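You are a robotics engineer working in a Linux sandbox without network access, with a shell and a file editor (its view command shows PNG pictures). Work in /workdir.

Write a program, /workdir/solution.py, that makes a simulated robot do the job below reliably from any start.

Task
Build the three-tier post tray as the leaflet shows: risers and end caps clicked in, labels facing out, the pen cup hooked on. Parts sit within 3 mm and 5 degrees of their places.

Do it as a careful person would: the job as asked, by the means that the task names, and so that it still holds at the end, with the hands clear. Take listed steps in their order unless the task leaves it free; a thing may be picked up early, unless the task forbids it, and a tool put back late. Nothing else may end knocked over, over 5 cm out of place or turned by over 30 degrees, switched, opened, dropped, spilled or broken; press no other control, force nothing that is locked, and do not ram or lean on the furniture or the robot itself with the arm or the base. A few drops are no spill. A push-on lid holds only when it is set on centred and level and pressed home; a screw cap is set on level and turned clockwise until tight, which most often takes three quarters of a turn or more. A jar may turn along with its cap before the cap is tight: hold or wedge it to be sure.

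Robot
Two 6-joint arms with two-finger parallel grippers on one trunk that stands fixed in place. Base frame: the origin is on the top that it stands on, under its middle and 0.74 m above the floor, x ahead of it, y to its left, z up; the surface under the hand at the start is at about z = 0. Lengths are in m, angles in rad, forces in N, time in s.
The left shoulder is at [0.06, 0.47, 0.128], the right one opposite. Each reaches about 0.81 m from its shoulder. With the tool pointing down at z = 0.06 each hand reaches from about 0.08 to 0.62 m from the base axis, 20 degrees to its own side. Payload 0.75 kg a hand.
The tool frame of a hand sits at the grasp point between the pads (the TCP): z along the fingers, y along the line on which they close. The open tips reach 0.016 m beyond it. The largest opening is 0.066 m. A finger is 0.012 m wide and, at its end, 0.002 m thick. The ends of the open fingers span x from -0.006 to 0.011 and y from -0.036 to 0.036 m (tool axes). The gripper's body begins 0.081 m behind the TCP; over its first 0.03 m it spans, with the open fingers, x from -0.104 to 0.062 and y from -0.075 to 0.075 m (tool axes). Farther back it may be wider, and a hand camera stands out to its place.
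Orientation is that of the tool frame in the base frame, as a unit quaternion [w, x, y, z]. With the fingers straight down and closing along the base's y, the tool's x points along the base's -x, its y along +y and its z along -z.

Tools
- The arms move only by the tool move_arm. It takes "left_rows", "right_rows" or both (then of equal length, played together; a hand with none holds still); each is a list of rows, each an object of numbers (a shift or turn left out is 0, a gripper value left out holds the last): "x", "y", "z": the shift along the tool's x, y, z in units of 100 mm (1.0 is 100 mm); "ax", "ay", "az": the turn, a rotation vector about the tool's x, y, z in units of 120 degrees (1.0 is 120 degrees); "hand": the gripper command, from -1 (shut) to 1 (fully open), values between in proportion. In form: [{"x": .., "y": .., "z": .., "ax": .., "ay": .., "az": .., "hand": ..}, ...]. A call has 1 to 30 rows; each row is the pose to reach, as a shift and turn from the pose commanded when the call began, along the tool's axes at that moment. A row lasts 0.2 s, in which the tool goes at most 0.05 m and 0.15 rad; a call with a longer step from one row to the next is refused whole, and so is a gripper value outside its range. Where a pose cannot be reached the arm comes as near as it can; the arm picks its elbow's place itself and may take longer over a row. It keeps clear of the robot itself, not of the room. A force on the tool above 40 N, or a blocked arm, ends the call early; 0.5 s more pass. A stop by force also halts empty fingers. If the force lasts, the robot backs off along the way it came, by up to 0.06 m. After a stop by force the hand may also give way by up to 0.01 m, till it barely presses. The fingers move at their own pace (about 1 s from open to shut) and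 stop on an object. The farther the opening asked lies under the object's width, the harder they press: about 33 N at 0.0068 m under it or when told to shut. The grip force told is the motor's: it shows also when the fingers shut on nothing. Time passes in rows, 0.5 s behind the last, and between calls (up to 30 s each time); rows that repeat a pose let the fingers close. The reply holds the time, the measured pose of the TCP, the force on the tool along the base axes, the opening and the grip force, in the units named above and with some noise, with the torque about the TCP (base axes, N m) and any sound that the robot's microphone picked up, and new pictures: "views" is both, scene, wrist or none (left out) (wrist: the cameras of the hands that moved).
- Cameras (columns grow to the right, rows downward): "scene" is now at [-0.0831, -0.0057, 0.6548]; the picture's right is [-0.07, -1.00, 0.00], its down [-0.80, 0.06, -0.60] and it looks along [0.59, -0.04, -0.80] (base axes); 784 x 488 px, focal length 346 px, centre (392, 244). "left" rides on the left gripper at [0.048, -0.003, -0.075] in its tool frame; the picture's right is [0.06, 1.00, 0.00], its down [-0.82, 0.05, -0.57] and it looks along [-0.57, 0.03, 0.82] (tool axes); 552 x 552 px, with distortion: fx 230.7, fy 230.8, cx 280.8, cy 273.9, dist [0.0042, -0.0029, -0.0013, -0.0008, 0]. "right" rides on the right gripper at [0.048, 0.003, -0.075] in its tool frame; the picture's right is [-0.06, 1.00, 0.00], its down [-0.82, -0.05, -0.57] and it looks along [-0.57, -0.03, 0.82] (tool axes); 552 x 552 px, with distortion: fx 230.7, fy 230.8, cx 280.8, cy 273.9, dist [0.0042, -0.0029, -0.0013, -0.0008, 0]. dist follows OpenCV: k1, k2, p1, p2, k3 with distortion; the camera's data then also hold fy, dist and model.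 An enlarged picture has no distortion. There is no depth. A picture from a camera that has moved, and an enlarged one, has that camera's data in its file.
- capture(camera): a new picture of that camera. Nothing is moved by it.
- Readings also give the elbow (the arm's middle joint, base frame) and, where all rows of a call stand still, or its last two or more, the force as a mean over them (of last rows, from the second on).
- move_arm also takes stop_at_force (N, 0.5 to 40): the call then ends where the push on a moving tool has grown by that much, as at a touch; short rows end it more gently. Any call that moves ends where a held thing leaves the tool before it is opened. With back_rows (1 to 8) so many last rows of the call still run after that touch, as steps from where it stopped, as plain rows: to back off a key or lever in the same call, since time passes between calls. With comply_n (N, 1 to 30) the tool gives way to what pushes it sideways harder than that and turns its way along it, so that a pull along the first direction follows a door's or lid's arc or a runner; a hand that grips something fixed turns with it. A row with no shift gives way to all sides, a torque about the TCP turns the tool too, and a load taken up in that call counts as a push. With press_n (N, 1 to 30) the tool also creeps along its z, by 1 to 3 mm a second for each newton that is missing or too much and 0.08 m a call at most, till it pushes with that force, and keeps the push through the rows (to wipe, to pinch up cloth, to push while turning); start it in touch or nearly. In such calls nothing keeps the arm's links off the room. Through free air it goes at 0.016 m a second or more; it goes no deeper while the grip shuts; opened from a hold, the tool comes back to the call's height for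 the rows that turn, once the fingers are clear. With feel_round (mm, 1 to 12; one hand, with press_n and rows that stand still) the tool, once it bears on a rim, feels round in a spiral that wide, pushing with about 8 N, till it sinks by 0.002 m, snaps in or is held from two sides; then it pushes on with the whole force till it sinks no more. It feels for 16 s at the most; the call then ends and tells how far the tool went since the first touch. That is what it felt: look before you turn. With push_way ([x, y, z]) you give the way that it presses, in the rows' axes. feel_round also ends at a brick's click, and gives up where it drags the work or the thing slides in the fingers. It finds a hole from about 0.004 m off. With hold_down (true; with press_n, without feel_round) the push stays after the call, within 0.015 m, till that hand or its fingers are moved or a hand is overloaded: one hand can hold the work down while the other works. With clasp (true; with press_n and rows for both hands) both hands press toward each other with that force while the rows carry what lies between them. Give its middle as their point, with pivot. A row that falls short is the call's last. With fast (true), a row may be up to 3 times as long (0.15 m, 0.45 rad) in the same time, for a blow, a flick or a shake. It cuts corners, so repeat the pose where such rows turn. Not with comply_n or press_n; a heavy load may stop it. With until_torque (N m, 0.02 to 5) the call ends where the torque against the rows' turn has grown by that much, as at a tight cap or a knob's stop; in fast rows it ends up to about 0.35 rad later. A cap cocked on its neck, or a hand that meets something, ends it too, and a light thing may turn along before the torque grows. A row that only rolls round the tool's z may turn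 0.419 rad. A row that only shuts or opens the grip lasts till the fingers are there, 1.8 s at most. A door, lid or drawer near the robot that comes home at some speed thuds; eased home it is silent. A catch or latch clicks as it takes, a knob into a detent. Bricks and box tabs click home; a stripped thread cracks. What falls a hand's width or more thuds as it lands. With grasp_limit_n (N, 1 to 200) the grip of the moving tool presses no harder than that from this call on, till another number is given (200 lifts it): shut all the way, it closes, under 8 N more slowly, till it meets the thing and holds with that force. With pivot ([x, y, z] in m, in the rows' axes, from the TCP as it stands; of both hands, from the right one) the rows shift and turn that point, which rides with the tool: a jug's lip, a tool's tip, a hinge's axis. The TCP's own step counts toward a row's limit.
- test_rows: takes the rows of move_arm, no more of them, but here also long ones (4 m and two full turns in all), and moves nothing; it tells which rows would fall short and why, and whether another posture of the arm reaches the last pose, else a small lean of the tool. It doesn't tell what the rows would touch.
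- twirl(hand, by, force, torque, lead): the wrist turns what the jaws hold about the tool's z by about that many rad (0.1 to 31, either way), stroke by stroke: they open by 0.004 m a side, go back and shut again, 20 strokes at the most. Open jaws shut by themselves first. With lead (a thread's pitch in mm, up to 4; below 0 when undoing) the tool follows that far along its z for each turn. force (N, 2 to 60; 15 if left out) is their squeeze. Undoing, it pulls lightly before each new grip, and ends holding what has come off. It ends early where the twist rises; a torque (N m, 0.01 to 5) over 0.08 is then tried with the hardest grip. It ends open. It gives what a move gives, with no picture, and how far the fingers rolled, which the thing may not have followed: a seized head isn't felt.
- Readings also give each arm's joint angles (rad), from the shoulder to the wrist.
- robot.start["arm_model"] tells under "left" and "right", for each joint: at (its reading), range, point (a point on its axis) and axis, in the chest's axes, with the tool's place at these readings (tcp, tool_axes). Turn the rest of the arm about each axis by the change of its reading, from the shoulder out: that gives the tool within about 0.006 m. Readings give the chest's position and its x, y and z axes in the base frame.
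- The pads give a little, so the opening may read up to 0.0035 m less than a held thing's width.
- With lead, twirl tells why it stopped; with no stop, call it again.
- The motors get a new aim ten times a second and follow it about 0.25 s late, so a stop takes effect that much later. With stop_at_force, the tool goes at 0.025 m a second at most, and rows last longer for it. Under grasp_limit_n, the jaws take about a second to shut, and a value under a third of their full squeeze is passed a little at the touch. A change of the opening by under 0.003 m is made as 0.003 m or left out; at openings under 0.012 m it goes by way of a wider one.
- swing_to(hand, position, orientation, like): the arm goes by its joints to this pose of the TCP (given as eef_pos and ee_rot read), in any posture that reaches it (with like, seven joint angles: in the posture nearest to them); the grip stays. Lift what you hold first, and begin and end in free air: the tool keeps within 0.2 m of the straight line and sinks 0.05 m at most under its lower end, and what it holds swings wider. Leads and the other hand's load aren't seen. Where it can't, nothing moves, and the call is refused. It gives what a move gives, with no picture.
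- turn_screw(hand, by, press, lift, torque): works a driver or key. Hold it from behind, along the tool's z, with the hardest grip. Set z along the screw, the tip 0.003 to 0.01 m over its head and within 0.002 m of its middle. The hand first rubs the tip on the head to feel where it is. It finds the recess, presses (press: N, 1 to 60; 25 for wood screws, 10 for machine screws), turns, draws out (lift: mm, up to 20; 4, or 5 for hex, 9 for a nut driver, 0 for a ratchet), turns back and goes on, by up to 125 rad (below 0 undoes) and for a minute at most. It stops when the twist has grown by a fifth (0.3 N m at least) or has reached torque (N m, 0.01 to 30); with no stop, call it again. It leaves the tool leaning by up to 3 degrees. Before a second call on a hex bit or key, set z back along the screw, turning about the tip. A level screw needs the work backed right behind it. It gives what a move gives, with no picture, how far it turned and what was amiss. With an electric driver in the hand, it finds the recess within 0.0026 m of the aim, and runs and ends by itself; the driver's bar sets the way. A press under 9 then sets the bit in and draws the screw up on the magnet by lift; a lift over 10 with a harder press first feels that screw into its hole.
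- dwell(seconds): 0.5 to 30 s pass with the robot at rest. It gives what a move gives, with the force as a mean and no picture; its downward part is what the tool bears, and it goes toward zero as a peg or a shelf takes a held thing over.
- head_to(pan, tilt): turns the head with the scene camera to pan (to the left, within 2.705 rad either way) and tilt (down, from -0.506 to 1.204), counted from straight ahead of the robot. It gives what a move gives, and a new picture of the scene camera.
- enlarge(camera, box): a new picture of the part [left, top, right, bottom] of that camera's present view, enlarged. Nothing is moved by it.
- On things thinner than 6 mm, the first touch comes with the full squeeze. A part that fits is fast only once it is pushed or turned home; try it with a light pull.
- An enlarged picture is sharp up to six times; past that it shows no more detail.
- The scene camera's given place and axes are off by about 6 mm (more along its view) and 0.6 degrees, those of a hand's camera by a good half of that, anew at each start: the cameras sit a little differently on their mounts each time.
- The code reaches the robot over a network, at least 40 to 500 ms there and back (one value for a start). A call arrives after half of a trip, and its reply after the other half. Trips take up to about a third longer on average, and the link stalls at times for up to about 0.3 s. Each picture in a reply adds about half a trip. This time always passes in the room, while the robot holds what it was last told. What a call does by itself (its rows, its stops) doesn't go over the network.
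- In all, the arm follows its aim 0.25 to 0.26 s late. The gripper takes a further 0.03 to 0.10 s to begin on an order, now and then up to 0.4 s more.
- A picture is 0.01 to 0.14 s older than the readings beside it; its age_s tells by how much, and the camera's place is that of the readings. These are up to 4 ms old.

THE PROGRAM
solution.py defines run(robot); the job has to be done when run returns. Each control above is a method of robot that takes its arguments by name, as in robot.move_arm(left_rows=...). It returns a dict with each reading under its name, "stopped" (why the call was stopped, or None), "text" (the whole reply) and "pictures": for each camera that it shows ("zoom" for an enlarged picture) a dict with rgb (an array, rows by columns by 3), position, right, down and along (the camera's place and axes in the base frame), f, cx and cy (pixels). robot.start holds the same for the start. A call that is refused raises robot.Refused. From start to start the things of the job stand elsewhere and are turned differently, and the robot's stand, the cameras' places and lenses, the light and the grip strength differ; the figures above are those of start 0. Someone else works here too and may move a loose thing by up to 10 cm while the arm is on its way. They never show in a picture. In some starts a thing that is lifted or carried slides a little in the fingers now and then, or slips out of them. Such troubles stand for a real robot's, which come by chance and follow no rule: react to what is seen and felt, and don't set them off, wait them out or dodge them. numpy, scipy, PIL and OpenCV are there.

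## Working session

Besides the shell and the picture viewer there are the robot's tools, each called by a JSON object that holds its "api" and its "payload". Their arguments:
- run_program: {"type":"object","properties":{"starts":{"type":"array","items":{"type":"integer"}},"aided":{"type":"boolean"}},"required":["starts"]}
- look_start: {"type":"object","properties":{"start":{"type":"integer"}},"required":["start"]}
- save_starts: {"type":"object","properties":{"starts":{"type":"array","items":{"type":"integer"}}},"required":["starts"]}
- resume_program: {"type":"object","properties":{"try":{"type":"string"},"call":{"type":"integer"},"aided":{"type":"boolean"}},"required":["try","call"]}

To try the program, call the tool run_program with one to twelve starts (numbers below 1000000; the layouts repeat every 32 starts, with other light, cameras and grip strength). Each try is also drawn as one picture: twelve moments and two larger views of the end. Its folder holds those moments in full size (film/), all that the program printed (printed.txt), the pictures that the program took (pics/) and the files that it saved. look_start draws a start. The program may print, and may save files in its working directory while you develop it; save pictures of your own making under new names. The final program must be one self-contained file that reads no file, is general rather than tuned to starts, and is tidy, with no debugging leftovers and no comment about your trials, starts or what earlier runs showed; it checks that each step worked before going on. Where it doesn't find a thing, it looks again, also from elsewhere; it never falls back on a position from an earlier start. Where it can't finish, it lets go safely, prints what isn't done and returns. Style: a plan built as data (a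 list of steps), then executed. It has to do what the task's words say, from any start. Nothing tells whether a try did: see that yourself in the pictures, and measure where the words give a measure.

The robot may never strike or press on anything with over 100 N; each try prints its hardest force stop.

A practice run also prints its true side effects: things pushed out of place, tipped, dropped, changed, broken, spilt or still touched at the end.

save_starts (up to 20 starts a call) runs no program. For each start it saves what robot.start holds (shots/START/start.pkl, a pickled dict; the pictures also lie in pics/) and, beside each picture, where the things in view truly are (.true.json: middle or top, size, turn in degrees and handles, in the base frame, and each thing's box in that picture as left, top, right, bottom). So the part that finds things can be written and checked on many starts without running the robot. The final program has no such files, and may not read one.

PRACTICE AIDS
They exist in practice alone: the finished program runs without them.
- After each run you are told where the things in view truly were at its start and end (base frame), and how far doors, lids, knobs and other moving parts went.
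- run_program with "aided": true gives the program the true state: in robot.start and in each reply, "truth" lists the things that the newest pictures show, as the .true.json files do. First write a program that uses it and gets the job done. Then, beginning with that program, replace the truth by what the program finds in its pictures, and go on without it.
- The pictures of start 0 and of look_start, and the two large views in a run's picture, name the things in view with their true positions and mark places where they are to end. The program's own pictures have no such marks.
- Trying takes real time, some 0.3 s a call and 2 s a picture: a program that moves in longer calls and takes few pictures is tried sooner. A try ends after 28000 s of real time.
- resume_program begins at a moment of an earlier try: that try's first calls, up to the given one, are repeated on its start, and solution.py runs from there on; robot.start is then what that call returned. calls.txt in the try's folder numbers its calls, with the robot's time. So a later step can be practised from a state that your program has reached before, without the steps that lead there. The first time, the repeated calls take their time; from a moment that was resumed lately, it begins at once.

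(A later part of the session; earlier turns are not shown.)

```bash
cd /workdir && grep -h " ink " runs/*/log.txt | awk '{print $3, $4}' | sort -n | awk '{printf "%s:%s  ", $1, $2} END {print ""}'; cat src/d_parts.py | sed -n 1,199p
```

```text
0.12:1.27  0.13:1.11  0.14:1.4  0.15:1.08  0.15:1.12  0.15:1.47  0.16:1.13  0.16:1.23  0.16:1.25  0.16:1.57  0.16:1.59  0.16:1.82  0.17:1.1  0.17:1.1  0.19:1.84  0.21:1.67  0.21:1.68  0.21:1.88  0.22:1.65  0.22:1.89  0.23:1.09  0.24:1.79  0.24:1.88  0.25:1.78  0.26:1.92  0.27:1.82  0.27:1.94  0.28:1.08  0.28:1.89  0.28:1.89  0.29:1.08  0.3:1.1  0.3:1.1  0.3:1.69  0.3:1.84  0.31:2.07  0.31:2.43  0.32:2.01  0.33:1.95  0.34:1.07  0.34:1.08  0.34:1.1  0.34:1.1  0.34:1.22  0.35:1.06  0.35:1.07  0.35:1.08  0.35:2.0  0.35:2.4  0.36:1.07  0.36:1.1  0.36:1.11  0.36:1.99  0.36:2.64  0.37:1.11  0.37:2.51  0.37:2.53  0.38:1.06  0.38:2.03  0.38:2.04  0.38:2.05  0.38:2.36  0.39:1.06  0.39:1.11  0.39:1.12  0.39:2.13  0.39:2.38  0.4:1.1  0.4:1.1  0.4:1.11  0.41:1.1  0.41:1.1  0.41:1.11  0.41:2.35  0.41:2.36  0.41:2.4  0.41:2.41  0.41:2.45  0.42:1.11  0.42:2.21  0.42:2.32  0.42:2.36  0.42:2.47  0.43:1.09  0.43:2.21  0.43:2.44  0.44:2.1  0.44:2.22  0.45:1.09  0.45:1.17  0.45:2.3  0.45:2.47  0.45:2.53  0.45:2.83  0.46:1.09  0.46:1.09  0.46:2.46  0.46:2.53  0.46:2.54  0.47:1.08  0.47:1.08  0.47:1.09  0.48:1.08  0.49:1.08  0.49:1.1  0.5:3.11  0.51:2.73  0.51:2.75  0.51:2.75  0.51:2.77  0.52:1.09  0.52:2.64  0.52:2.89  0.53:1.19  0.53:2.66  0.53:2.78  0.53:2.87  0.54:1.09  0.54:2.39  0.54:2.4  0.54:2.4  0.54:2.4  0.54:2.41  0.54:2.78  0.58:1.08  0.58:1.09  0.58:1.09  0.59:1.1  0.59:2.66  0.62:2.57  0.65:1.21  0.66:1.23  0.66:1.23  0.66:2.52  0.67:3.1  0.71:1.02  0.73:1.22  0.76:1.05  0.76:1.05  0.76:2.48  0.82:3.04  0.82:3.05  0.84:1.06  0.88:2.27  0.88:2.28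  

# ---------------------------------------------------------------- the parts of the kit

BOSSES = ((122.3, -62.2), (122.3, 62.2), (-122.3, 62.2), (-122.3, -62.2))
TRAY_HEIGHT, RISER_LENGTH, PEG_LENGTH, FOOT_HEIGHT, RACK_HEIGHT = 32, 55, 11.2, 3, 16
RACK_HOLES = [(x, 112.5 - 45 * k) for x in (24, -24) for k in range(6)]
STAND_SLOTS, GUIDES = (-15.5, 15.5), (-37, 37)


def tray_shape(rgb, foot=0, guides=()):
    """Origin under the middle of the floor; the low front wall is at -y."""
    shape = Shape().box((-113, 113), (-80, 80), (0, 3), np.array(rgb) * 0.9, 0.67)
    shape.box((-113, 113), (-80, -77), (3, 21.7), rgb).box((-113, 113), (77, 80), (3, TRAY_HEIGHT), rgb)
    for side in (-1, 1):
        shape.box((side * 110, side * 113), (-77, 77), (3, TRAY_HEIGHT), rgb)
    for x, y in BOSSES:
        shape.cone(x, y, (-foot, TRAY_HEIGHT), (10, 10), rgb)
        shape.cone(x, y, (TRAY_HEIGHT, TRAY_HEIGHT + 0.02), (4.6, 4.6), np.array(rgb) * 0.3)
    for x in guides:
        for side in (-1, 1):
            shape.box((x + side * 3.5, x + side * 5), (71, 77), (3, TRAY_HEIGHT), rgb)
            shape.box((x + side * 3.5, x + side * 5), (-77, -71), (3, 21.7), rgb)
    return shape.done()


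def peg(shape, root, way, rgb):
    neck, tip = root + way * (PEG_LENGTH - 2), root + way * PEG_LENGTH
    shape.cone(0, 0, (root, neck)[::way], (4.2, 4.2), rgb)
    return shape.cone(0, 0, (neck, tip)[::way], (4.2, 2.8)[::way], rgb)


def riser_shape():
    """Origin in the middle, axis along z."""
    half = RISER_LENGTH / 2
    return peg(peg(Shape().cone(0, 0, (-half, half), (8, 8), STEEL), half, 1, STEEL), -half, -1, STEEL).done()


def cap_shape():
    """Origin where the peg leaves the head."""
    shape = Shape().cone(0, 0, (0, 11.9), (10, 10), SOOT).cone(0, 0, (11.9, 15.8), (10, 7), SOOT)
    return peg(shape, 0, -1, SOOT).done()


def label_shape(rgb):
    """Origin under the middle of its slot; the text is at -y."""
    shape = Shape().box((-27, 27), (-4, 4), (14, 28), rgb).box((-26.7, 26.7), (-2, 2), (0.3, 14), np.array(rgb) * 0.25)
    return shape.box((-27, 27), (-4, -2), (0, 14), rgb).box((-27, 27), (2, 4), (0, 14), rgb).done()


def divider_shape():
    return Shape().box((-1.5, 1.5), (-76, 76), (0, 44), WHITE, 0.55).done()


def cup_shape():
    """Origin under the middle of its body; the hook is at -x."""
    shape = Shape().box((-19.3, 19.3), (-23.5, 23.5), (0, 1), GREY)
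    shape.box((-19.3, 19.3), (-23.5, 23.5), (1, 2), np.array(GREY) * 0.55)
    for a in (-1, 1):
        shape.box((a * 19.3, a * 21.3), (-23, 23), (0, 70), GREY, trim=0.1)
        shape.box((-19, 19), (a * 23.5, a * 25.5), (0, 70), GREY, trim=0.1)
        for b in (-1, 1):
            shape.cone(a * 19.2, b * 23.4, (0, 69.9), (2.1, 2.1), GREY)
    shape.box((-30.3, -21.3), (-18, 18), (67.4, 70), GREY)
    return shape.box((-30.3, -27.3), (-18, 18), (51.5, 70), GREY).done()


def rack_shape():
    return Shape().box((-40, 40), (-130, 130), (0, RACK_HEIGHT), WOOD).done()


def stand_shape():
    """Origin between the two slots for the dividers."""
    shape = Shape().box((-59.4, 25.6), (-130, 130), (0, 5), WOOD).box((-48.3, -44.9), (-125, 125), (5, 28.5), WOOD)
    for x in STAND_SLOTS:
        for side in (-1, 1):
            shape.box((x + side * 1.8, x + side * 5.9), (-60, 60), (5, 18.4), WOOD)
    return shape.done()


def stack_shape():
    """The room that the finished post tray takes up."""
    return Shape().box((-133, 133), (-80, 80), (0, 3 * TRAY_HEIGHT + 2 * RISER_LENGTH), GREY).done()


def plan_shape():
    """The view from above on the leaflet. Origin in the middle of the board's lower edge; the print is at -x."""
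    return Shape().box((-0.2, 0), (-142, -48), (13, 81), ORANGE).done()


def board_shape():
    return Shape().box((0.1, 20), (-213, 213), (0, 306), WHITE).done()


@dataclass(eq=False)
class Kind:
    """How a kind of thing lies, is held and is fitted. Lengths in mm.

    rests: its turns at rest on a level top, the usual one first. turns: motions that map it on itself.
    holds: grasp point, axis along which the fingers close, width, and how much worse the hold is;
    from 1 on, a hold serves only to move the part. tilt: the hand's best slant.
    keys: points that have to meet their seat, within slack (x, y). entry: the way from first touch to home.
    slides: the axes (x, y) along which the seat does not centre it. Counted from the first touch: stand_off,
    where the part waits, and way_in, where it is lined up and the points that it then passes.
    push: force (N) through the grip at home. mass (kg), and droop: how far (mm, degrees)
    that prises it round in the fingers.
    """

    rests: tuple = (rz(0),)
    turns: tuple = (rz(0),)
    holds: tuple = ()
    tilt: float = 0.0
    keys: tuple = ()
    slack: tuple = (0.9, 0.9)
    entry: float = PEG_LENGTH
    slides: tuple = (0, 0)
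    stand_off: tuple = (0, 0, 15)
    way_in: tuple = ((0, 0, 3),)
    push: float = 0.0
    mass: float = 0.02
    droop: tuple = (0, 0)

    def approach(self, seat):
        """The way from a seat, posed on the table, to where the part waits before it goes in."""
        return seat[:3, :3] @ (self.entry * UP + self.stand_off) * MM


QUARTER, OVER = math.pi / 2, rx(math.pi)
SPINS = tuple(rz(k * 15 * DEG) for k in range(24))
CLOSING = {"x": rz(QUARTER), "y": rz(0), "z": rx(QUARTER)}
FIXED, LEAFLET = Kind(), Kind(rests=(ry(0.515),))
TRAY = Kind(holds=(((0, 78.5, 22), "y", 3, 0), ((0, -78.5, 22), "y", 3, 0.3), ((-111.5, 0, 22), "x", 3, 0.4),
                   ((111.5, 0, 22), "x", 3, 0.4)),
            keys=tuple((x, y, 0) for x, y in BOSSES), slack=(1.3, 1.3), stand_off=(0, 0, 25), push=5,
            mass=0.13, droop=(0, 1))
BOTTOM_TRAY = replace(TRAY, holds=tuple((*hold[:3], 30 * hold[3]) for hold in TRAY.holds), mass=0.6, droop=(3.5, 7))
TRAYS = TRAY, BOTTOM_TRAY
RISER = Kind(rests=(rx(QUARTER),), turns=SPINS + tuple(turn @ OVER for turn in SPINS),
             holds=(((0, 0, 16), "y", 16, 0),), tilt=0.5, keys=((0, 0, -RISER_LENGTH / 2 - PEG_LENGTH),), push=17)
CAP = Kind(rests=(rx(QUARTER), OVER), turns=SPINS, holds=(((0, 0, 6), "y", 20, 0), ((0, 0, -8), "y", 7.8, 1.5)),
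           tilt=0.5, keys=((0, 0, -PEG_LENGTH),), push=17)
LABEL = Kind(rests=(rz(0), rx(QUARTER), rx(-QUARTER), OVER),
             holds=(*(((x, 0, 21), "y", 8, 0.9 * bool(x)) for x in (0, -19, 19)), ((0, 0, 14), "x", 54, 1),
                    *(((x, 0, 14), "z", 28, 1 + bool(x)) for x in (0, -19, 19))),
             tilt=0.2, keys=((-27, 0, 0), (27, 0, 0)), slack=(1.1, 0.7), entry=14, slides=(1, 0), push=6)
DIVIDER = Kind(rests=(ry(QUARTER),), turns=(rz(0), rz(math.pi)), holds=(((0, 0, 35), "x", 3, 0),),
               keys=((0, -76, 0), (0, 76, 0)), slack=(1.2, 1.2), entry=19, stand_off=(0, 0, 27),
               way_in=((0, -3.5, 14), (0, -3.5, 5), (0, 2.5, 5)), push=5)
CUP = Kind(rests=(rz(0), rx(QUARTER), rx(-QUARTER), ry(QUARTER), ry(-QUARTER + 0.13), OVER),
           holds=(((0, 0, 58), "y", 51, 0), ((20.3, 0, 62), "x", 2, 0.3), ((0, -24.5, 62), "y", 2, 0.4),
                  ((0, 24.5, 62), "y", 2, 0.4), ((0, 0, 32), "y", 51, 1), ((0, 0, 28), "x", 42.6, 1)),
           keys=((-29, -18, 51.5), (-29, 18, 51.5)), slack=(0.9, 1.1), entry=16, slides=(0, 1),
           stand_off=(20, 0, 12))


class Part(Frame):
    """A thing on the table, with its main colour and the range of brightness in which that shows."""

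    def __init__(self, name, kind, shape, rgb, light=(0.45, 1.35)):
        super().__init__(name, np.eye(4), None, shape, {CAP: 1, RISER: 2}.get(kind, 0))
        self.kind, self.rgb, self.light = kind, rgb, light
        self.lost, self.doubted, self.read, self.clicked, self.fitted = True, False, kind is not LABEL, False, False
        self.backdrop, self.origin, self.searches, self.moves, self.presses = None, None, 0, 0, 0

    def resting(self, turn, middle, level=0.0):
        """Its pose with this turn on a level, its middle over the given point."""
        x, y, _ = middle - apply(turn, self.shape.middle)
        return shift(x, y, level - min(apply(turn, self.shape.hull)[:, 2].min(), 0)) @ turn

    @property
    def bottom(self):
        """The part under this one that stands on the table."""
        return self.parent.bottom if isinstance(self.parent, Part) else self

    @property
    def middle(self):
        return apply(self.world, self.shape.middle)


def kit():
    """All things of the job by name, in the order in which they are looked for."""
    parts = [Part("blue tray", TRAY, tray_shape(BLUE), BLUE), Part("orange tray", TRAY, tray_shape(ORANGE, 0, GUIDES), ORANGE),
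             Part("black tray", BOTTOM_TRAY, tray_shape(BLACK, FOOT_HEIGHT), BLACK, (0.15, 1.35)),
             Part("leaflet", LEAFLET, plan_shape(), ORANGE, (0.4, 1.1)),
             Part("rack", FIXED, rack_shape(), WOOD), Part("stand", FIXED, stand_shape(), WOOD),
             Part("pen cup", CUP, cup_shape(), GREY, (0.3, 1.15))]
    parts += [Part(name + " label", LABEL, label_shape(rgb), rgb)
              for name, rgb in (("green", GREEN), ("yellow", YELLOW), ("red", RED))]
    for number, (x, y) in enumerate(RACK_HOLES):
        if number < 8:
            part = Part(f"riser {number + 1}", RISER, riser_shape(), STEEL, (0.4, 1.5))
        else:
            part = Part(f"end cap {number - 7}", CAP, cap_shape(), SOOT, (0.25, 2.0))
        part.local, part.parent, part.lost = place(x, y, RACK_HEIGHT + RISER_LENGTH / 2 * (number < 8)), parts[4], False
        parts.append(part)
    for number, x in enumerate(STAND_SLOTS):
        part = Part(f"divider {number + 1}", DIVIDER, divider_shape(), WHITE, (0.4, 1.3))
        part.local, part.parent, part.lost = place(x, 0, 5), parts[5], False
        parts.append(part)
    return {part.name: part for part in parts}
```

```bash
cd /workdir && cat dev/snap.py dev/replay.py dev/t38.py dev/ed.py; ls snaps | wc -l
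```

```text
"""loads snapshots into the current source"""
import sys,pickle,glob,types,os,time
sys.path.insert(0,'/workdir/dev')
import numpy as np
from replay import rgb
src=''.join(open(f).read() for f in sorted(glob.glob('/workdir/src/[a-z]_*.py')))
dev=open('/workdir/dev/devtools.py').read()
sol=types.ModuleType('sol');sys.modules['sol']=sol
exec(compile(src+'\n'+dev[dev.index('import pickle'):dev.index('_fit=Cell.fit')],'/tmp/sol.py','exec'),sol.__dict__)
open('/tmp/sol.py','w').write(src)
sol.log=lambda *a:None
globals().update({k:v for k,v in sol.__dict__.items() if not k.startswith('__')})
class Stub:
    class Refused(Exception): pass
    def __init__(s): s.start=pickle.load(open('/workdir/shots/0/start.pkl','rb'))
CELL=Cell(Stub())
def snaps(run): return pickle.load(open('/workdir/snaps/%s.pkl'%run,'rb'))
def restore(s):
    c=CELL;old=c.world.frames[:];F=c.world.frames=[]
    for n in s['names']: F.append(next(f for f in old if f.name==n));old.remove(F[-1])
    for f,(local,parent,lost) in zip(F,s['state']): f.local,f.parent,f.lost=local,None if parent is None else F[parent],lost
    c.world.spread=s['spread'].astype(float)
    for a,(j,o,h,tool,load) in zip(c.arms,s['arms']):
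        a.joints,a.opening,a.held=j,o,F[h] if h else None
        a.grasp=Grasp(a,tool,0,0,None,None,0,0) if h else None
    return c,[c.view(rgb(p),F[k]) for p,k in s['views']],[F[k] for k in s['focus']]
"""replay.py RUN [last call] : replays a recorded try, snapshots the world before each Cell.fit"""
import sys,pickle,glob,os,types,time,copy
import numpy as np
from PIL import Image
class Done(BaseException): pass
def pictures(run):
    L=pickle.load(open(run+'/log.pkl','rb'))
    fs=sorted(glob.glob(run+'/pics/*.png'),key=lambda f:int(os.path.basename(f).split('_')[0]))
    first=[f for f in fs if os.path.basename(f).startswith('000_')];fs=fs[len(first):]
    for n,kw,d in L:
        for c,p in d['pictures'].items():
            f=fs.pop(0);assert f.endswith('_%s.png'%c),(f,c);p['file']=os.path.abspath(f)
    return L
def rgb(p):
    return dict(p,rgb=np.array(Image.open(p['file']).convert('RGB')))
class Replay:
    class Refused(Exception): pass
    def __init__(s,run,last):
        s.L=pictures(run);s.n=0;s.last=min(last,len(s.L))
        f=run+'/start.pkl'
        s.start=pickle.load(open(f if os.path.exists(f) else '/workdir/shots/%s/start.pkl'%run.split('start')[-1],'rb'))
    def __getattr__(s,name):
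        def f(**kw):
            if s.n>=s.last: raise Done
            n,k,d=s.L[s.n];s.n+=1
            if n!=name: print('diverged at',s.n,n,name);raise Done
            return dict(d,pictures={c:rgb(p) for c,p in d['pictures'].items()})
        return f
def load(path,cut=True):
    src=open(path).read()
    if cut: src=src.split('# ---------------------------------------------------------------- DEV')[0]
    m=types.ModuleType('sol');sys.modules['sol']=m
    m.log=lambda *a:None;m.U6=np.repeat([1e3,180/np.pi],3)
    exec(compile(src,path,'exec'),m.__dict__);return m
if __name__=='__main__':
    run=sys.argv[1].rstrip('/');m=load(run+'/solution.py');R=Replay(run,int(sys.argv[2]) if len(sys.argv)>2 else 10**6)
    m.print=lambda *a:None
    snaps=[];_fit=m.Cell.fit;_init=m.View.__init__
    def init(s,picture,camera): _init(s,picture,camera);s.picture={k:v for k,v in picture.items() if k!='rgb'}
    m.View.__init__=init
    def fit(cell,views,focus):
        w=cell.world;F=w.frames;caller=sys._getframe(1).f_code.co_name
        before=dict(n=R.n,caller=caller,names=[f.name for f in F],state=[(f.local,F.index(f.parent) if f.parent else None,f.lost) for f in F],
            spread=w.spread.astype('f4'),views=[(v.picture,F.index(v.camera)) for v in views],focus=[F.index(f) for f in focus],
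            arms=[(a.joints,a.opening,a.held and F.index(a.held),a.held and a.grasp.tool,0) for a in cell.arms])
        r=_fit(cell,views,focus);before['result']=r;before['after']=[f.local for f in F]
        snaps.append(before);return r
    m.Cell.fit=fit
    t=time.time()
    try: m.run(R)
    except Done: pass
    print(run,R.n,len(snaps),'%.0f s'%(time.time()-t))
    pickle.dump(snaps,open('/workdir/snaps/%s.pkl'%os.path.basename(run),'wb'))
from snap import *
from PIL import Image
s=[s for s in snaps('cup') if s['caller']=='search' and s['n']==724][0]
ims=[]
for k in (1,2,3):
    c,views,focus=restore(s);p=focus[0];v=views[0];spot=p.middle;p.lost=True;c.gains={};p.backdrop=None
    v=c.view(dict(rgb=cv2.resize(v.rgb,None,fx=1/k,fy=1/k,interpolation=cv2.INTER_AREA),f=v.f/k,cx=(v.centre[0]+.5)/k,cy=(v.centre[1]+.5)/k),v.camera)
    sol.spots=lambda *a:[spot];c.enlarge=lambda *a:v;L=[];sol.log=lambda *a:L.append(a)
    search(c,p,v,0.25);L.sort(key=lambda a:a[-1][-4:],reverse=True)
    print(k,[(a[3],a[4],a[-1][6:]) for a in L[:3]+[a for a in L if a[4]==0 and -130<a[3]<-40]])
    w=[w for _,w in (setattr(p,'lost',True) or guesses(c,p,v,spot,0)) if -130<heading(w)/DEG<-40 and lean(w)<.1][0]
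    c.world.put(p,w,None,np.zeros(6));c.world.fit([v],[p],1);a=overlay(v,c.world,up=k)
    try_pose(c,p,v,w);ims.append(np.vstack([a[80:460,130:470],overlay(v,c.world,up=k)[80:460,130:470]]))
Image.fromarray(np.hstack(ims)).save('/tmp/m.png')
def sub(f,a,b,n=1):
    f='/workdir/src/'+f+'.py' if '/' not in f else f
    s=open(f).read();assert s.count(a)>=1,(f,a);s=s.replace(a,b) if n==0 else s.replace(a,b,n);open(f,'w').write(s)
def between(f,a,b,new):
    f='/workdir/src/'+f+'.py' if '/' not in f else f
    s=open(f).read();i=s.index(a);j=s.index(b,i) if b else len(s);open(f,'w').write(s[:i]+new+s[j:])
19
```

```bash
cd /workdir && cat src/e_arm.py; cat dev/plan.py
```

```text
# ---------------------------------------------------------------- arms

LINKS = (((0, 0, 0), 2), ((0, 0, 0), 1), ((0.0596, 0, 0.3), 1), ((0, 0, 0.3), 2), ((0, 0, 0), 1), ((0, 0, 0), 2))
TOOL = shift(0, 0, 0.1997)
LOWEST = np.array([-2.0, -1.2, 0.25, -1.9, 0.3, -2.85])
HIGHEST = np.array([2.0, 1.17, 2.87, 1.9, 2.12, 2.85])
WIDEST = 0.066


def chain(foot, joints):
    """The frames of the six links."""
    frames = []
    for (offset, axis), angle in zip(LINKS, joints):
        link = spin(axis, angle)
        link[:3, 3] = offset
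        foot = foot @ link
        frames.append(foot)
    return frames


def jacobian(foot, joints):
    frames = chain(foot, joints)
    axes = np.array([frame[:3, axis] for frame, (_, axis) in zip(frames, LINKS)])
    levers = (frames[-1] @ TOOL)[:3, 3] - np.array([frame[:3, 3] for frame in frames])
    return np.vstack([np.cross(axes, levers).T, axes.T])


def solve(wrists):
    """Joint angles, elbow up, that give the last link these poses over the foot; not a number out of reach."""
    x, y, z = np.moveaxis(wrists[..., :3, 3], -1, 0)
    upper, fore, crook = math.hypot(0.0596, 0.3), 0.3, math.atan2(0.0596, 0.3)
    cosine = (x * x + y * y + z * z - upper ** 2 - fore ** 2) / (2 * upper * fore)
    bend, waist = np.arccos(np.where(np.abs(cosine) <= 1, cosine, np.nan)), np.arctan2(y, x)
    shoulder = np.arctan2(np.hypot(x, y), z) - np.arctan2(fore * np.sin(bend), upper + fore * cosine) - crook
    pitch = shoulder + bend + crook
    a, b, c, d = np.cos(waist), np.sin(waist), np.cos(pitch), np.sin(pitch)
    back = np.stack([a * c, b * c, -d, -b, a, 0 * a, a * d, b * d, c], -1).reshape(np.shape(x) + (3, 3))
    rest = back @ wrists[..., :3, :3]
    return np.stack([waist, shoulder, bend + crook, np.arctan2(rest[..., 1, 2], rest[..., 0, 2]),
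                     np.arccos(np.clip(rest[..., 2, 2], -1, 1)), np.arctan2(rest[..., 2, 1], -rest[..., 2, 0])], -1)


FINGER_LINES = np.array([[[-15.2, 3.45, -18.1], [-2.8, 0, 16.7]], [[-2.8, 0, 16.7], [5.2, 0, 16.7]],
                         [[5.95, 3.0, 19.1], [13.4, 16.5, -15.4]]]) * MM
FINGER_HULL = np.array([[5.2, 0, 16.7], [5.2, 2, 16.7], [-2.8, 0, 16.7], [-29, 6.5, -50], [-16, 6, -69], [24, 5, -44],
                        [26, 23, -43], [19, 26, -58], [17, 26, -69], [15, 18, -20]]) * MM
FINGER_CUTS = np.array([[-69, -17, 18, 6, 26], [-46, -28, 26, 5, 23], [-17, -15, 14, 2, 16], [16.5, -3, 5.2, 0, 2]]) * MM
FINGER_DOTS = np.array([(x, y, z) for z in np.array([16.5, 11, 6, 0, -6, -12, -18, -26, -35, -46, -58, -69]) * MM
                        for cut in [[np.interp(z, FINGER_CUTS[:, 0], column) for column in FINGER_CUTS.T[1:]]]
                        for x in np.linspace(*cut[:2], 3 if z > 0.008 else 5) for y in cut[2:]])
PALM_BOXES = np.array([[[-104, -28, -125], [62, 28, -81]], [[-30, -75, -115], [30, 75, -81]],
                       [[36, -24, -95], [64, 24, -64]]]) * MM
PALM_DOTS = np.vstack([lattice(low + 0.012, high - 0.012, 0.022) for low, high in PALM_BOXES])
LIMBS = ((0, (0, 0, -0.09), (0, 0, 0), 0.07), (1, (0, 0, 0), (0, 0, 0.29), 0.05), (2, (0, 0, 0), (0, 0, 0.15), 0.05),
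         (3, (0, 0, -0.12), (0, 0, 0), 0.045), (5, (0, 0, 0.03), (0, 0, 0.07), 0.05))
STIFFNESS = np.array([43.0, 200.0, 210.0, 15.0, 66.0, 10.0])
MASSES = ((1, (0.02, 0, 0.2), 0.8), (3, (0, 0, -0.12), 0.9), (5, (0, 0, 0.1), 1.0))
SAG = np.array([0.0, 0.0025, 0.0018, 0.021, 0.015, 0.0])
PLAY = np.array([0.0044, 0.004, 0.0042, 0.0026, 0.0023, 0.005])
PARKED = np.array([0.0, -0.6, 1.75, 0.0, 1.9, 0.0])
BASE_RADIUS, BASE_HEIGHT = 0.117, 0.09


def strain(joints):
    """How awkward a posture is."""
    margin = np.minimum(joints - LOWEST, HIGHEST - joints)
    return ((0.45 / (joints[..., 2] - 0.19)) ** 2 + (0.3 / joints[..., 4]) ** 2 + ((0.05 / margin) ** 2).sum(-1) +
            0.15 * joints[..., 3] ** 2 + 0.03 * joints[..., 5] ** 2)


def fingers(points, opening):
    return [points * (1, side, 1) + (0, side * opening / 2, 0) for side in (-1, 1)]


class Stopped(Exception):
    """A step went wrong and has to be begun anew."""


class Blocked(Stopped):
    """A step cannot be done the way it was begun."""


class Unclear(Stopped):
    """A picture does not show what it should."""


class Misheld(Blocked, Unclear):
    """A part lies in the hand in a way that is not known."""


class Link:
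    """The line to the robot. It hands each reply's readings to the arms and counts the clicks that are heard."""

    def __init__(self, robot):
        self.robot, self.arms, self.clicks, self.moves = robot, [], 0, 0

    def call(self, name, **arguments):
        reply = getattr(self.robot, name)(**arguments)
        self.moves += name == "move_arm"
        self.clicks += any(word in str(reply.get("heard")) for word in ("snap", "click"))
        for arm in self.arms:
            if arm.side + "_eef_pos" in reply:
                arm.read(reply)
        return reply


class Arm:
    """One arm: its readings, where its links truly are, and its moves."""

    def __init__(self, link, world, side):
        self.link, self.world, self.side, robot = link, world, side, link.robot
        sign = 1 if side == "right" else -1
        self.signs = np.array([sign, 1, 1, sign, 1, sign])
        self.mount = shift(*np.add(robot.start["chest position"], (0.06, -sign * 0.47, 0)))
        self.joints, self.links, self.held, self.grasp, self.gripped = np.zeros(6), [], None, None, 0.0
        self.taken, self.releases, self.view = None, 0, None
        self.foot = frame = world.add(Frame(side + " foot", self.mount), doubt(1.5, 1.5, 0.1, 0.1))
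        for (offset, axis), unsure in zip(LINKS, (0.015, 0.012, 0.012, 0.03, 0.03, 0.04)):
            frame = Frame(side + " link", shift(*offset), frame)
            self.links.append(world.add(frame, np.eye(6)[3 + axis] * unsure, frame.world))
        self.hand = world.add(Frame(side + " hand", TOOL, frame), doubt(1.5, 1.5, 0.4, 0.4))
        self.read(robot.start)
        self.lens = inv(self.nominal(self.joints)) @ camera_pose(robot.start["pictures"][side])
        self.camera = world.add(Frame(side + " camera", self.lens, self.hand), np.zeros(6))
        self.aim, self.anchored, self.trim, self.stick = self.joints, False, np.zeros(6), np.zeros(6)
        self.denied, self.shunned = [], []

    def nominal(self, joints):
        return chain(self.mount, joints)[-1] @ TOOL

    @property
    def parked(self):
        return np.abs(self.joints - PARKED).max() < 0.1

    @property
    def holding(self):
        return self.opening > max(self.gripped - 0.004, 0.45 * self.gripped)

    @property
    def load(self):
        return self.held.kind.mass if self.held else 0.0

    @property
    def touching(self):
        """Whether something bears the hand up by more than the joints' friction could show."""
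        return self.force[2] > 9

    @property
    def offsets(self):
        """True joint angles less the readings."""
        angles = [math.atan2(link.local[(axis + 2) % 3, (axis + 1) % 3], link.local[(axis + 1) % 3, (axis + 1) % 3])
                  for link, (_, axis) in zip(self.links, LINKS)]
        return wrap(angles - self.joints)

    def read(self, reply):
        joints = np.delete(reply[self.side + "_joint angles"], 2) * self.signs
        w, x, y, z = reply[self.side + "_ee_rot"]
        tool = self.nominal(joints)
        miss = np.concatenate([reply[self.side + "_eef_pos"] - tool[:3, 3],
                               rotvec(Rotation.from_quat([x, y, z, w]).as_matrix() @ tool[:3, :3].T)])
        weight = np.repeat([5, 0.6], 3)
        rows = jacobian(self.mount, joints) * weight[:, None]
        joints = joints + np.linalg.solve(rows.T @ rows + np.eye(6), rows.T @ (miss * weight))
        travel = min(norm(joints - self.joints), 0.5)
        for link, (_, axis), change, slack in zip(self.links, LINKS, joints - self.joints, (1, 1, 1, 2, 2, 2)):
            link.local = link.local @ spin(axis, change)
            if travel > 0.002:
                self.world.loosen(link, np.eye(6)[3 + axis] * slack * (0.001 + 0.004 * travel ** 0.5), link.world)
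        self.joints, self.opening = joints, reply[self.side + "_opening"]
        self.force, self.squeeze = np.array(reply[self.side + "_force"]), reply[self.side + "_grip_force"]

    def solve(self, tools, spare=0.0):
        """The readings at which the hand truly has these poses; not a number out of the joints' range."""
        joints = solve(inv(self.foot.local) @ tools @ inv(self.hand.local)) - self.offsets
        return np.where(((joints > LOWEST - spare) & (joints < HIGHEST + spare)).all(-1, keepdims=True), joints, np.nan)

    def price(self, tools):
        """How awkward these poses of the hand are, and how near to those in which something has just gone wrong."""
        joints = self.solve(tools)
        return strain(joints) + sum(0.7 * np.exp(-(lengths(joints - bad) / 0.25) ** 2) for bad in self.shunned)

    def reach(self, tool):
        joints = self.solve(tool, 0.04)
        if np.isnan(joints).any():
            raise Stopped(f"the {self.side} arm cannot reach that far")
        return joints

    def balls(self, joints, opening):
        """The hand's true pose at these readings, and centres and radii of balls that fill the arm."""
        frames = chain(self.foot.local, joints + self.offsets)
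        tool = frames[-1] @ self.hand.local
        parts = [(apply(tool, np.vstack(fingers(FINGER_DOTS, opening))), 0.0), (apply(tool, PALM_DOTS), 0.018)]
        parts += [(apply(frames[link], np.linspace(a, b, 2 + int(norm(np.subtract(a, b)) / 0.04))), radius)
                  for link, a, b, radius in LIMBS[1:]]
        return tool, np.vstack([p for p, _ in parts]), np.concatenate([np.full(len(p), r) for p, r in parts])

    def leeway(self, joints, opening):
        """How far the hand is from where the robot does not take it: near the base, or where it has fallen short."""
        gaps = [0.3 * (norm(joints - aim) - 0.1) for aim in self.denied]
        if joints[2] > 1.9:
            tool = shift(*-self.mount[:2, 3]) @ self.nominal(self.balance(joints)[0])
            for dots, radius in ((np.vstack(fingers(FINGER_DOTS, opening)), 0), (PALM_DOTS, 0.011)):
                x, y, z = apply(tool, dots).T
                gaps.append(np.maximum(np.hypot(x, y) - BASE_RADIUS, z - BASE_HEIGHT).min() - radius)
        return min(gaps, default=1.0)

    def cover(self, view):
        """Marks the pixels that this arm may hide."""
        hand, own = self.hand.world, view.camera is self.camera
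        hulls = [apply(hand, hull) for hull in fingers(FINGER_HULL, self.opening)]
        if own:
            hulls.append(apply(hand, [[x, y, z] for x, z in ((-0.02, -0.069), (0, -0.085)) for y in (-0.2, 0.2)]))
        else:
            hulls += [apply(hand, lattice(low, high, 1)) for low, high in PALM_BOXES]
            ball = np.array([unit(way) for way in lattice((-1, -1, -1), (1, 1, 1), 1)])
            hulls += [np.vstack([apply(self.links[link].world, end + ball * radius) for end in (a, b)])
                      for link, a, b, radius in LIMBS]
            hulls.append(apply(self.foot.world, np.vstack([RING * 0.112 - (0, 0, z) for z in (0.128, 0.11)])))
        mask = np.zeros_like(view.covered)
        for hull in hulls:
            pixels, depth = view.pixels(hull)
            if own or depth.min() > 0.02:
                cv2.fillConvexPoly(mask, cv2.convexHull(np.rint(np.clip(pixels, -2e4, 2e4)).astype(np.int32)), 1)
        width = 2 * int(1 + view.f * (0.0065 if own else 0.004)) + 1
        view.covered |= cv2.dilate(mask, np.ones((width, width), np.uint8))

    def find_fingers(self, views):
        """The camera's place on the hand by the outline of the open fingers in some views, and how well that matched."""
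        view, points, tangents = views[0], [], []
        for side, lines in zip((-1, 1), fingers(FINGER_LINES, self.opening)):
            for (a, b), count in zip(lines, (14, 7, 14)):
                points.append(a + np.linspace(0.12, 0.88, count)[:, None] * (b - a))
                tangents.append(np.tile((b - a) * side, (count, 1)))
        points, tangents = np.vstack(points), np.vstack(tangents)

        def placed(change):
            return shift(*change[:3]) @ self.lens @ pose(rot(change[3:]))

        def pixels(change, places=points):
            local = apply(inv(placed(change)), places)
            return local[..., :2] / local[..., 2:] * view.f + view.centre

        change, grey = np.zeros(6), np.max([each.tones(0.7).mean(2) for each in views], axis=0)
        along = pixels(change, points + tangents * 0.001) - pixels(change)
        across = (along / np.linalg.norm(along, axis=1)[:, None])[:, ::-1] * (1, -1)
        for step, count in ((2, 6), (0.7, 3)):
            tries = lattice(*(np.full(3, k * count * step * MM) for k in (-1, 1)), step * MM * 1.001)
            at = pixels(change, points - tries[:, None])
            rise = view.sample(tone(grey), at + across * step * 2) - view.sample(tone(grey), at - across * step * 2)
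            change[:3] += tries[np.clip(rise, -1, 3).sum(1).argmax()]
        for width in (3, 2, 1.5):
            spots = np.arange(-width, width + 0.01, 0.1)[:, None]
            strip = pixels(change)[:, None] + across[:, None] * spots
            rise = view.sample(grey, strip + across[:, None] / 2) - view.sample(grey, strip - across[:, None] / 2)
            found, weight = strip[np.arange(len(strip)), rise.argmax(1)], np.clip(rise.max(1) / 15, 0, 1)
            change = least_squares(lambda x: np.concatenate([
                np.arcsinh(((pixels(x) - found) * across).sum(1) * weight / 0.3), x[:3] / 0.004, x[3:] / 0.005]),
                change, x_scale=0.001).x
        match = np.mean((np.abs(((pixels(change) - found) * across).sum(1)) < 0.6) & (weight > 0.5))
        return match, placed(change)

    def rows(self, aims):
        """Joint aims through the given ones, close enough to each other for one row each; closer with a load."""
        result, last = [], self.aim
        for aim in aims:
            ways = [self.nominal(joints) for joints in np.linspace(last, aim, 7)]
            steps = np.array([twist(inv(a) @ b) for a, b in zip(ways, ways[1:])])
            longest = max(lengths(steps[:, :3]).max() / 0.042, lengths(steps[:, 3:]).max() / 0.135)
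            result += list(np.linspace(last, aim, 2 + int(6 * longest * (1 + 2 * self.load)))[1:])
            last = aim
        return result

    def anchor(self):
        """Makes the commanded pose known again. Rows are given from it, and a stop changes it."""
        aim = self.balance(self.joints)[0]
        tool = self.nominal(aim)
        x, y, z, w = Rotation.from_matrix(tool[:3, :3]).as_quat()
        try:
            self.link.call("swing_to", hand=self.side, position=tool[:3, 3].tolist(), orientation=[w, x, y, z],
                           like=np.insert(self.joints * self.signs, 2, 0).tolist())
            self.aim, self.anchored = aim, True
        except self.link.robot.Refused:
            self.anchored = False

    def play(self, aims, opening=None):
        """Runs through joint aims."""
        while aims:
            if not self.anchored:
                self.anchor()
            aims, start, rows = self.rows(aims), inv(self.nominal(self.aim)), []
            now, aims = aims[:30], aims[30:]
            for aim in now:
                step = twist(start @ self.nominal(aim)) / np.repeat([0.1, 120 * DEG], 3)
                rows.append(dict(zip(("x", "y", "z", "ax", "ay", "az"), step.tolist())))
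                if opening is not None:
                    rows[-1]["hand"] = float(np.clip(2 * opening / WIDEST - 1, -1, 1))
            reply = self.link.call("move_arm", **{self.side + "_rows": rows})
            self.aim = now[-1]
            if reply["stopped"]:
                self.aim, self.anchored = self.joints, False
                raise Stopped(f"the {self.side} arm stopped: {reply['stopped']}")
            if "out of reach" in reply["text"]:
                if self.leeway(self.aim, self.opening) < 0.015 or norm(self.aim - self.joints) > 0.06:
                    self.denied.append(self.aim)
                self.aim, self.anchored = self.balance(self.joints)[0], False

    def balance(self, joints):
        """The aim that just bears the arm's weight at these readings, and how far past it each joint gives way."""
        frames, weights = chain(self.mount, joints), np.zeros(6)
        loads = list(MASSES)
        if self.held:
            loads.append((5, apply(TOOL @ self.held.local, self.held.shape.middle), 2 * self.load))
        for link, point, mass in loads:
            x, y, _ = apply(frames[link], point)
            for k, (frame, (_, axis)) in enumerate(zip(frames[:link + 1], LINKS)):
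                weights[k] += 9.81 * mass * ((x - frame[0, 3]) * frame[1, axis] - (y - frame[1, 3]) * frame[0, axis])
        return joints + self.trim - SAG * weights, PLAY + self.stick + 0.001 * np.abs(weights)

    def follow(self, path, opening=None, learn=0.4):
        """Runs through joint readings, aiming past each joint's play, and learns from where the arm comes to rest."""
        if not self.anchored:
            self.anchor()
        middle, play = self.balance(self.joints)
        aims, way = [], np.clip((self.aim - middle) / play, -1, 1)
        for last, joints in zip([self.joints, *path], path):
            way = np.where(np.abs(joints - last) > 0.0006, np.sign(joints - last), way * 0.3)
            middle, play = self.balance(joints)
            aims.append(middle + way * play)
        self.play(aims + aims[-1:], opening)
        miss = path[-1] - self.joints
        if learn and self.anchored and not self.touching:
            far = norm((jacobian(self.mount, self.joints) @ miss)[:3]) > 0.004
            self.trim = np.clip(self.trim + (0.75 if far else learn) * miss * (np.abs(way) > 0.5), -0.04, 0.04)
            self.stick = np.clip(self.stick + 0.1 * way * np.clip(miss, -0.006, 0.006), -0.0015, 0.003)

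    def line(self, tool, gap=0.012):
        """Joint readings along the straight way to a true pose of the hand."""
        start = self.hand.world
        count = 1 + int(norm(tool[:3, 3] - start[:3, 3]) / gap)
        return [self.reach(blend(start, tool, (k + 1) / count)) for k in range(count)]

    def move(self, tool, opening=None, learn=0.3, gap=0.012):
        self.follow(self.line(tool, gap), opening, learn)

    def grip(self, opening):
        if not self.anchored:
            self.anchor()
        self.play([self.aim] * 3, opening)

    def push(self, forces, point, joints=None):
        """Presses down at a point with one force after the other, from these readings."""
        joints = self.joints if joints is None else joints
        torques = jacobian(self.mount, joints).T @ np.concatenate([-UP, np.cross(point - self.hand.world[:3, 3], -UP)])
        middle, play = self.balance(joints)
        aims = [middle + torques * force / STIFFNESS + np.clip(torques * force / (STIFFNESS * play), -1, 1) * play
                for force in forces]
        self.play(aims + aims[-1:])

    def relax(self, opening=None):
        self.play([self.balance(self.joints)[0]] * 2, opening)
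"""plans the whole job on a layout with true places and an ideal arm"""
import sys,runpy,time,json
M=runpy.run_path('/workdir/dev/fake.py');globals().update({k:v for k,v in M.items() if not k.startswith('__')})
G=M['search'].__globals__;os.chdir('/tmp/fk')
V='-v' in sys.argv
OUT=[]
def log(*a):
    if V or str(a[0]).startswith(('==','site','Trouble','Not','The post')): OUT.append(' '.join(str(G['_f'](x)) for x in a))
    if V: print(OUT[-1])
def pr(*a):
    log(*a)
    if a[0]=='Trouble:' and not isinstance(a[1],Stopped): raise
G['log']=log;G['print']=pr
NAMES={'black bottom tray':'black tray','blue middle tray':'blue tray','orange top tray':'orange tray','grey pen cup':'pen cup'}
LYING={(14,'yellow'):rx(-QUARTER)@rz(0),(15,'red'):rx(-QUARTER),(19,'yellow'):rx(QUARTER),(24,'red'):rx(QUARTER)}
CAPS={12:(.187,.214,180),16:(.165,.025,-100),18:(.237,.164,180),27:(.233,.219,-45)}
def layout(n,parts):
    P={}
    for cam in('scene','left','right'):
        j=json.load(open(f'/workdir/shots/{n}/pics/000_{cam}.true.json'));j=j['things'] if isinstance(j,dict) else j
        for t in j:
            nm=NAMES.get(t['name'],t['name'])
            if nm in parts: P[nm]=shift(*t['centre'])@rz(t['yaw']*DEG)@LYING.get((n,nm.split()[0]),np.eye(4))@shift(*-parts[nm].shape.middle)
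            if 'divider' in nm: d=t['centre']
    x=.2735 if d[0]>.25 else .2235
    P['stand']=shift(x,d[1]);P['rack']=shift(x-.0145,d[1]+.6105);P['leaflet']=shift(x+.25,d[1]+.52)@ry(.515)
    for k in('black tray','blue tray','orange tray'): P[k][2,3]=.003*(k[:3]=='bla')
    if n in CAPS:
        x,y,a=CAPS[n];P['end cap 4']=parts['end cap 4'].resting(rz(a*DEG)@rx(QUARTER)@rx(math.pi),np.array([x,y,0]))
    return P
class Ideal(Fake):
    def move_arm(s,**k):
        r=super().move_arm(**k)
        for a in JOB[0].cell.arms:
            rows=k.get(a.side+'_rows')
            if rows and rows[-1].get('hand')==-1 and WIDTH: s.r[a.side+'_opening']=max(WIDTH[-1]-.0015,.0017)
        return s.rep()
JOB=[];WIDTH=[]
def go(n,prep=None):
    OUT.clear()
    def locate(cell,part,view):
        if part.lost or part.name=='end cap 4' and n in CAPS and part.parent is cell.parts['rack']:
            cell.world.put(part,P[part.name],None,doubt(1,1,1,1));part.read=True
        return True
    G.update(locate=locate)
    init=Job.__init__
    def new(s,r):
        init(s,r);JOB[:]=[s];P.update(layout(n,s.parts))
    P={};Job.__init__=new
    try: G['_run'](Ideal(n))
    finally: Job.__init__=init
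_take=G['take']
def take(cell,part,grasp,wary=True): WIDTH.append(grasp.width);_take(cell,part,grasp,wary);WIDTH.clear()
G['take']=take
_push=Arm.push
def push(s,f,p,j=None): s.link.clicks+=max(f)>10
Arm.push=push
Cell.fit=lambda s,v,f:[(50,.7)]*len(f)
Arm.find_fingers=lambda s,v:(0,s.lens);Arm.cover=lambda s,v:None;G['stirred']=lambda s,p,v:p.name=='end cap 4';G['check_table']=lambda *a:None;G['Sketch']=lambda *a:None
if __name__=='__main__':
  for n in [int(a) for a in sys.argv[1:] if a!='-v']:
    t=time.time();go(n)
    short=[]
    for l in OUT:
        w=l.split()
        if l.startswith('== fit'): short.append('%s%s%.1f'%(w[2][:3]+w[3][0]*(w[3]=='tray'),'L' if 'left' in w else 'R',float(w[-1])))
        elif l.startswith('== lay'): short.append('LAY-%s%s%.1f'%(w[2][:3],'L' if 'left' in w else 'R',float(l.split(']')[1].split()[0])))
        else: short.append('<'+l+'>')
    import itertools;short=[k+('*%d'%len(g) if len(g)>1 else '') for k,g in((k,list(g)) for k,g in itertools.groupby(short)) if not(k[:3]=='ris' and float(k[4:])<1.5)]
    builtins.print(n,'%.0fs'%(time.time()-t),' '.join(short),flush=True)
```

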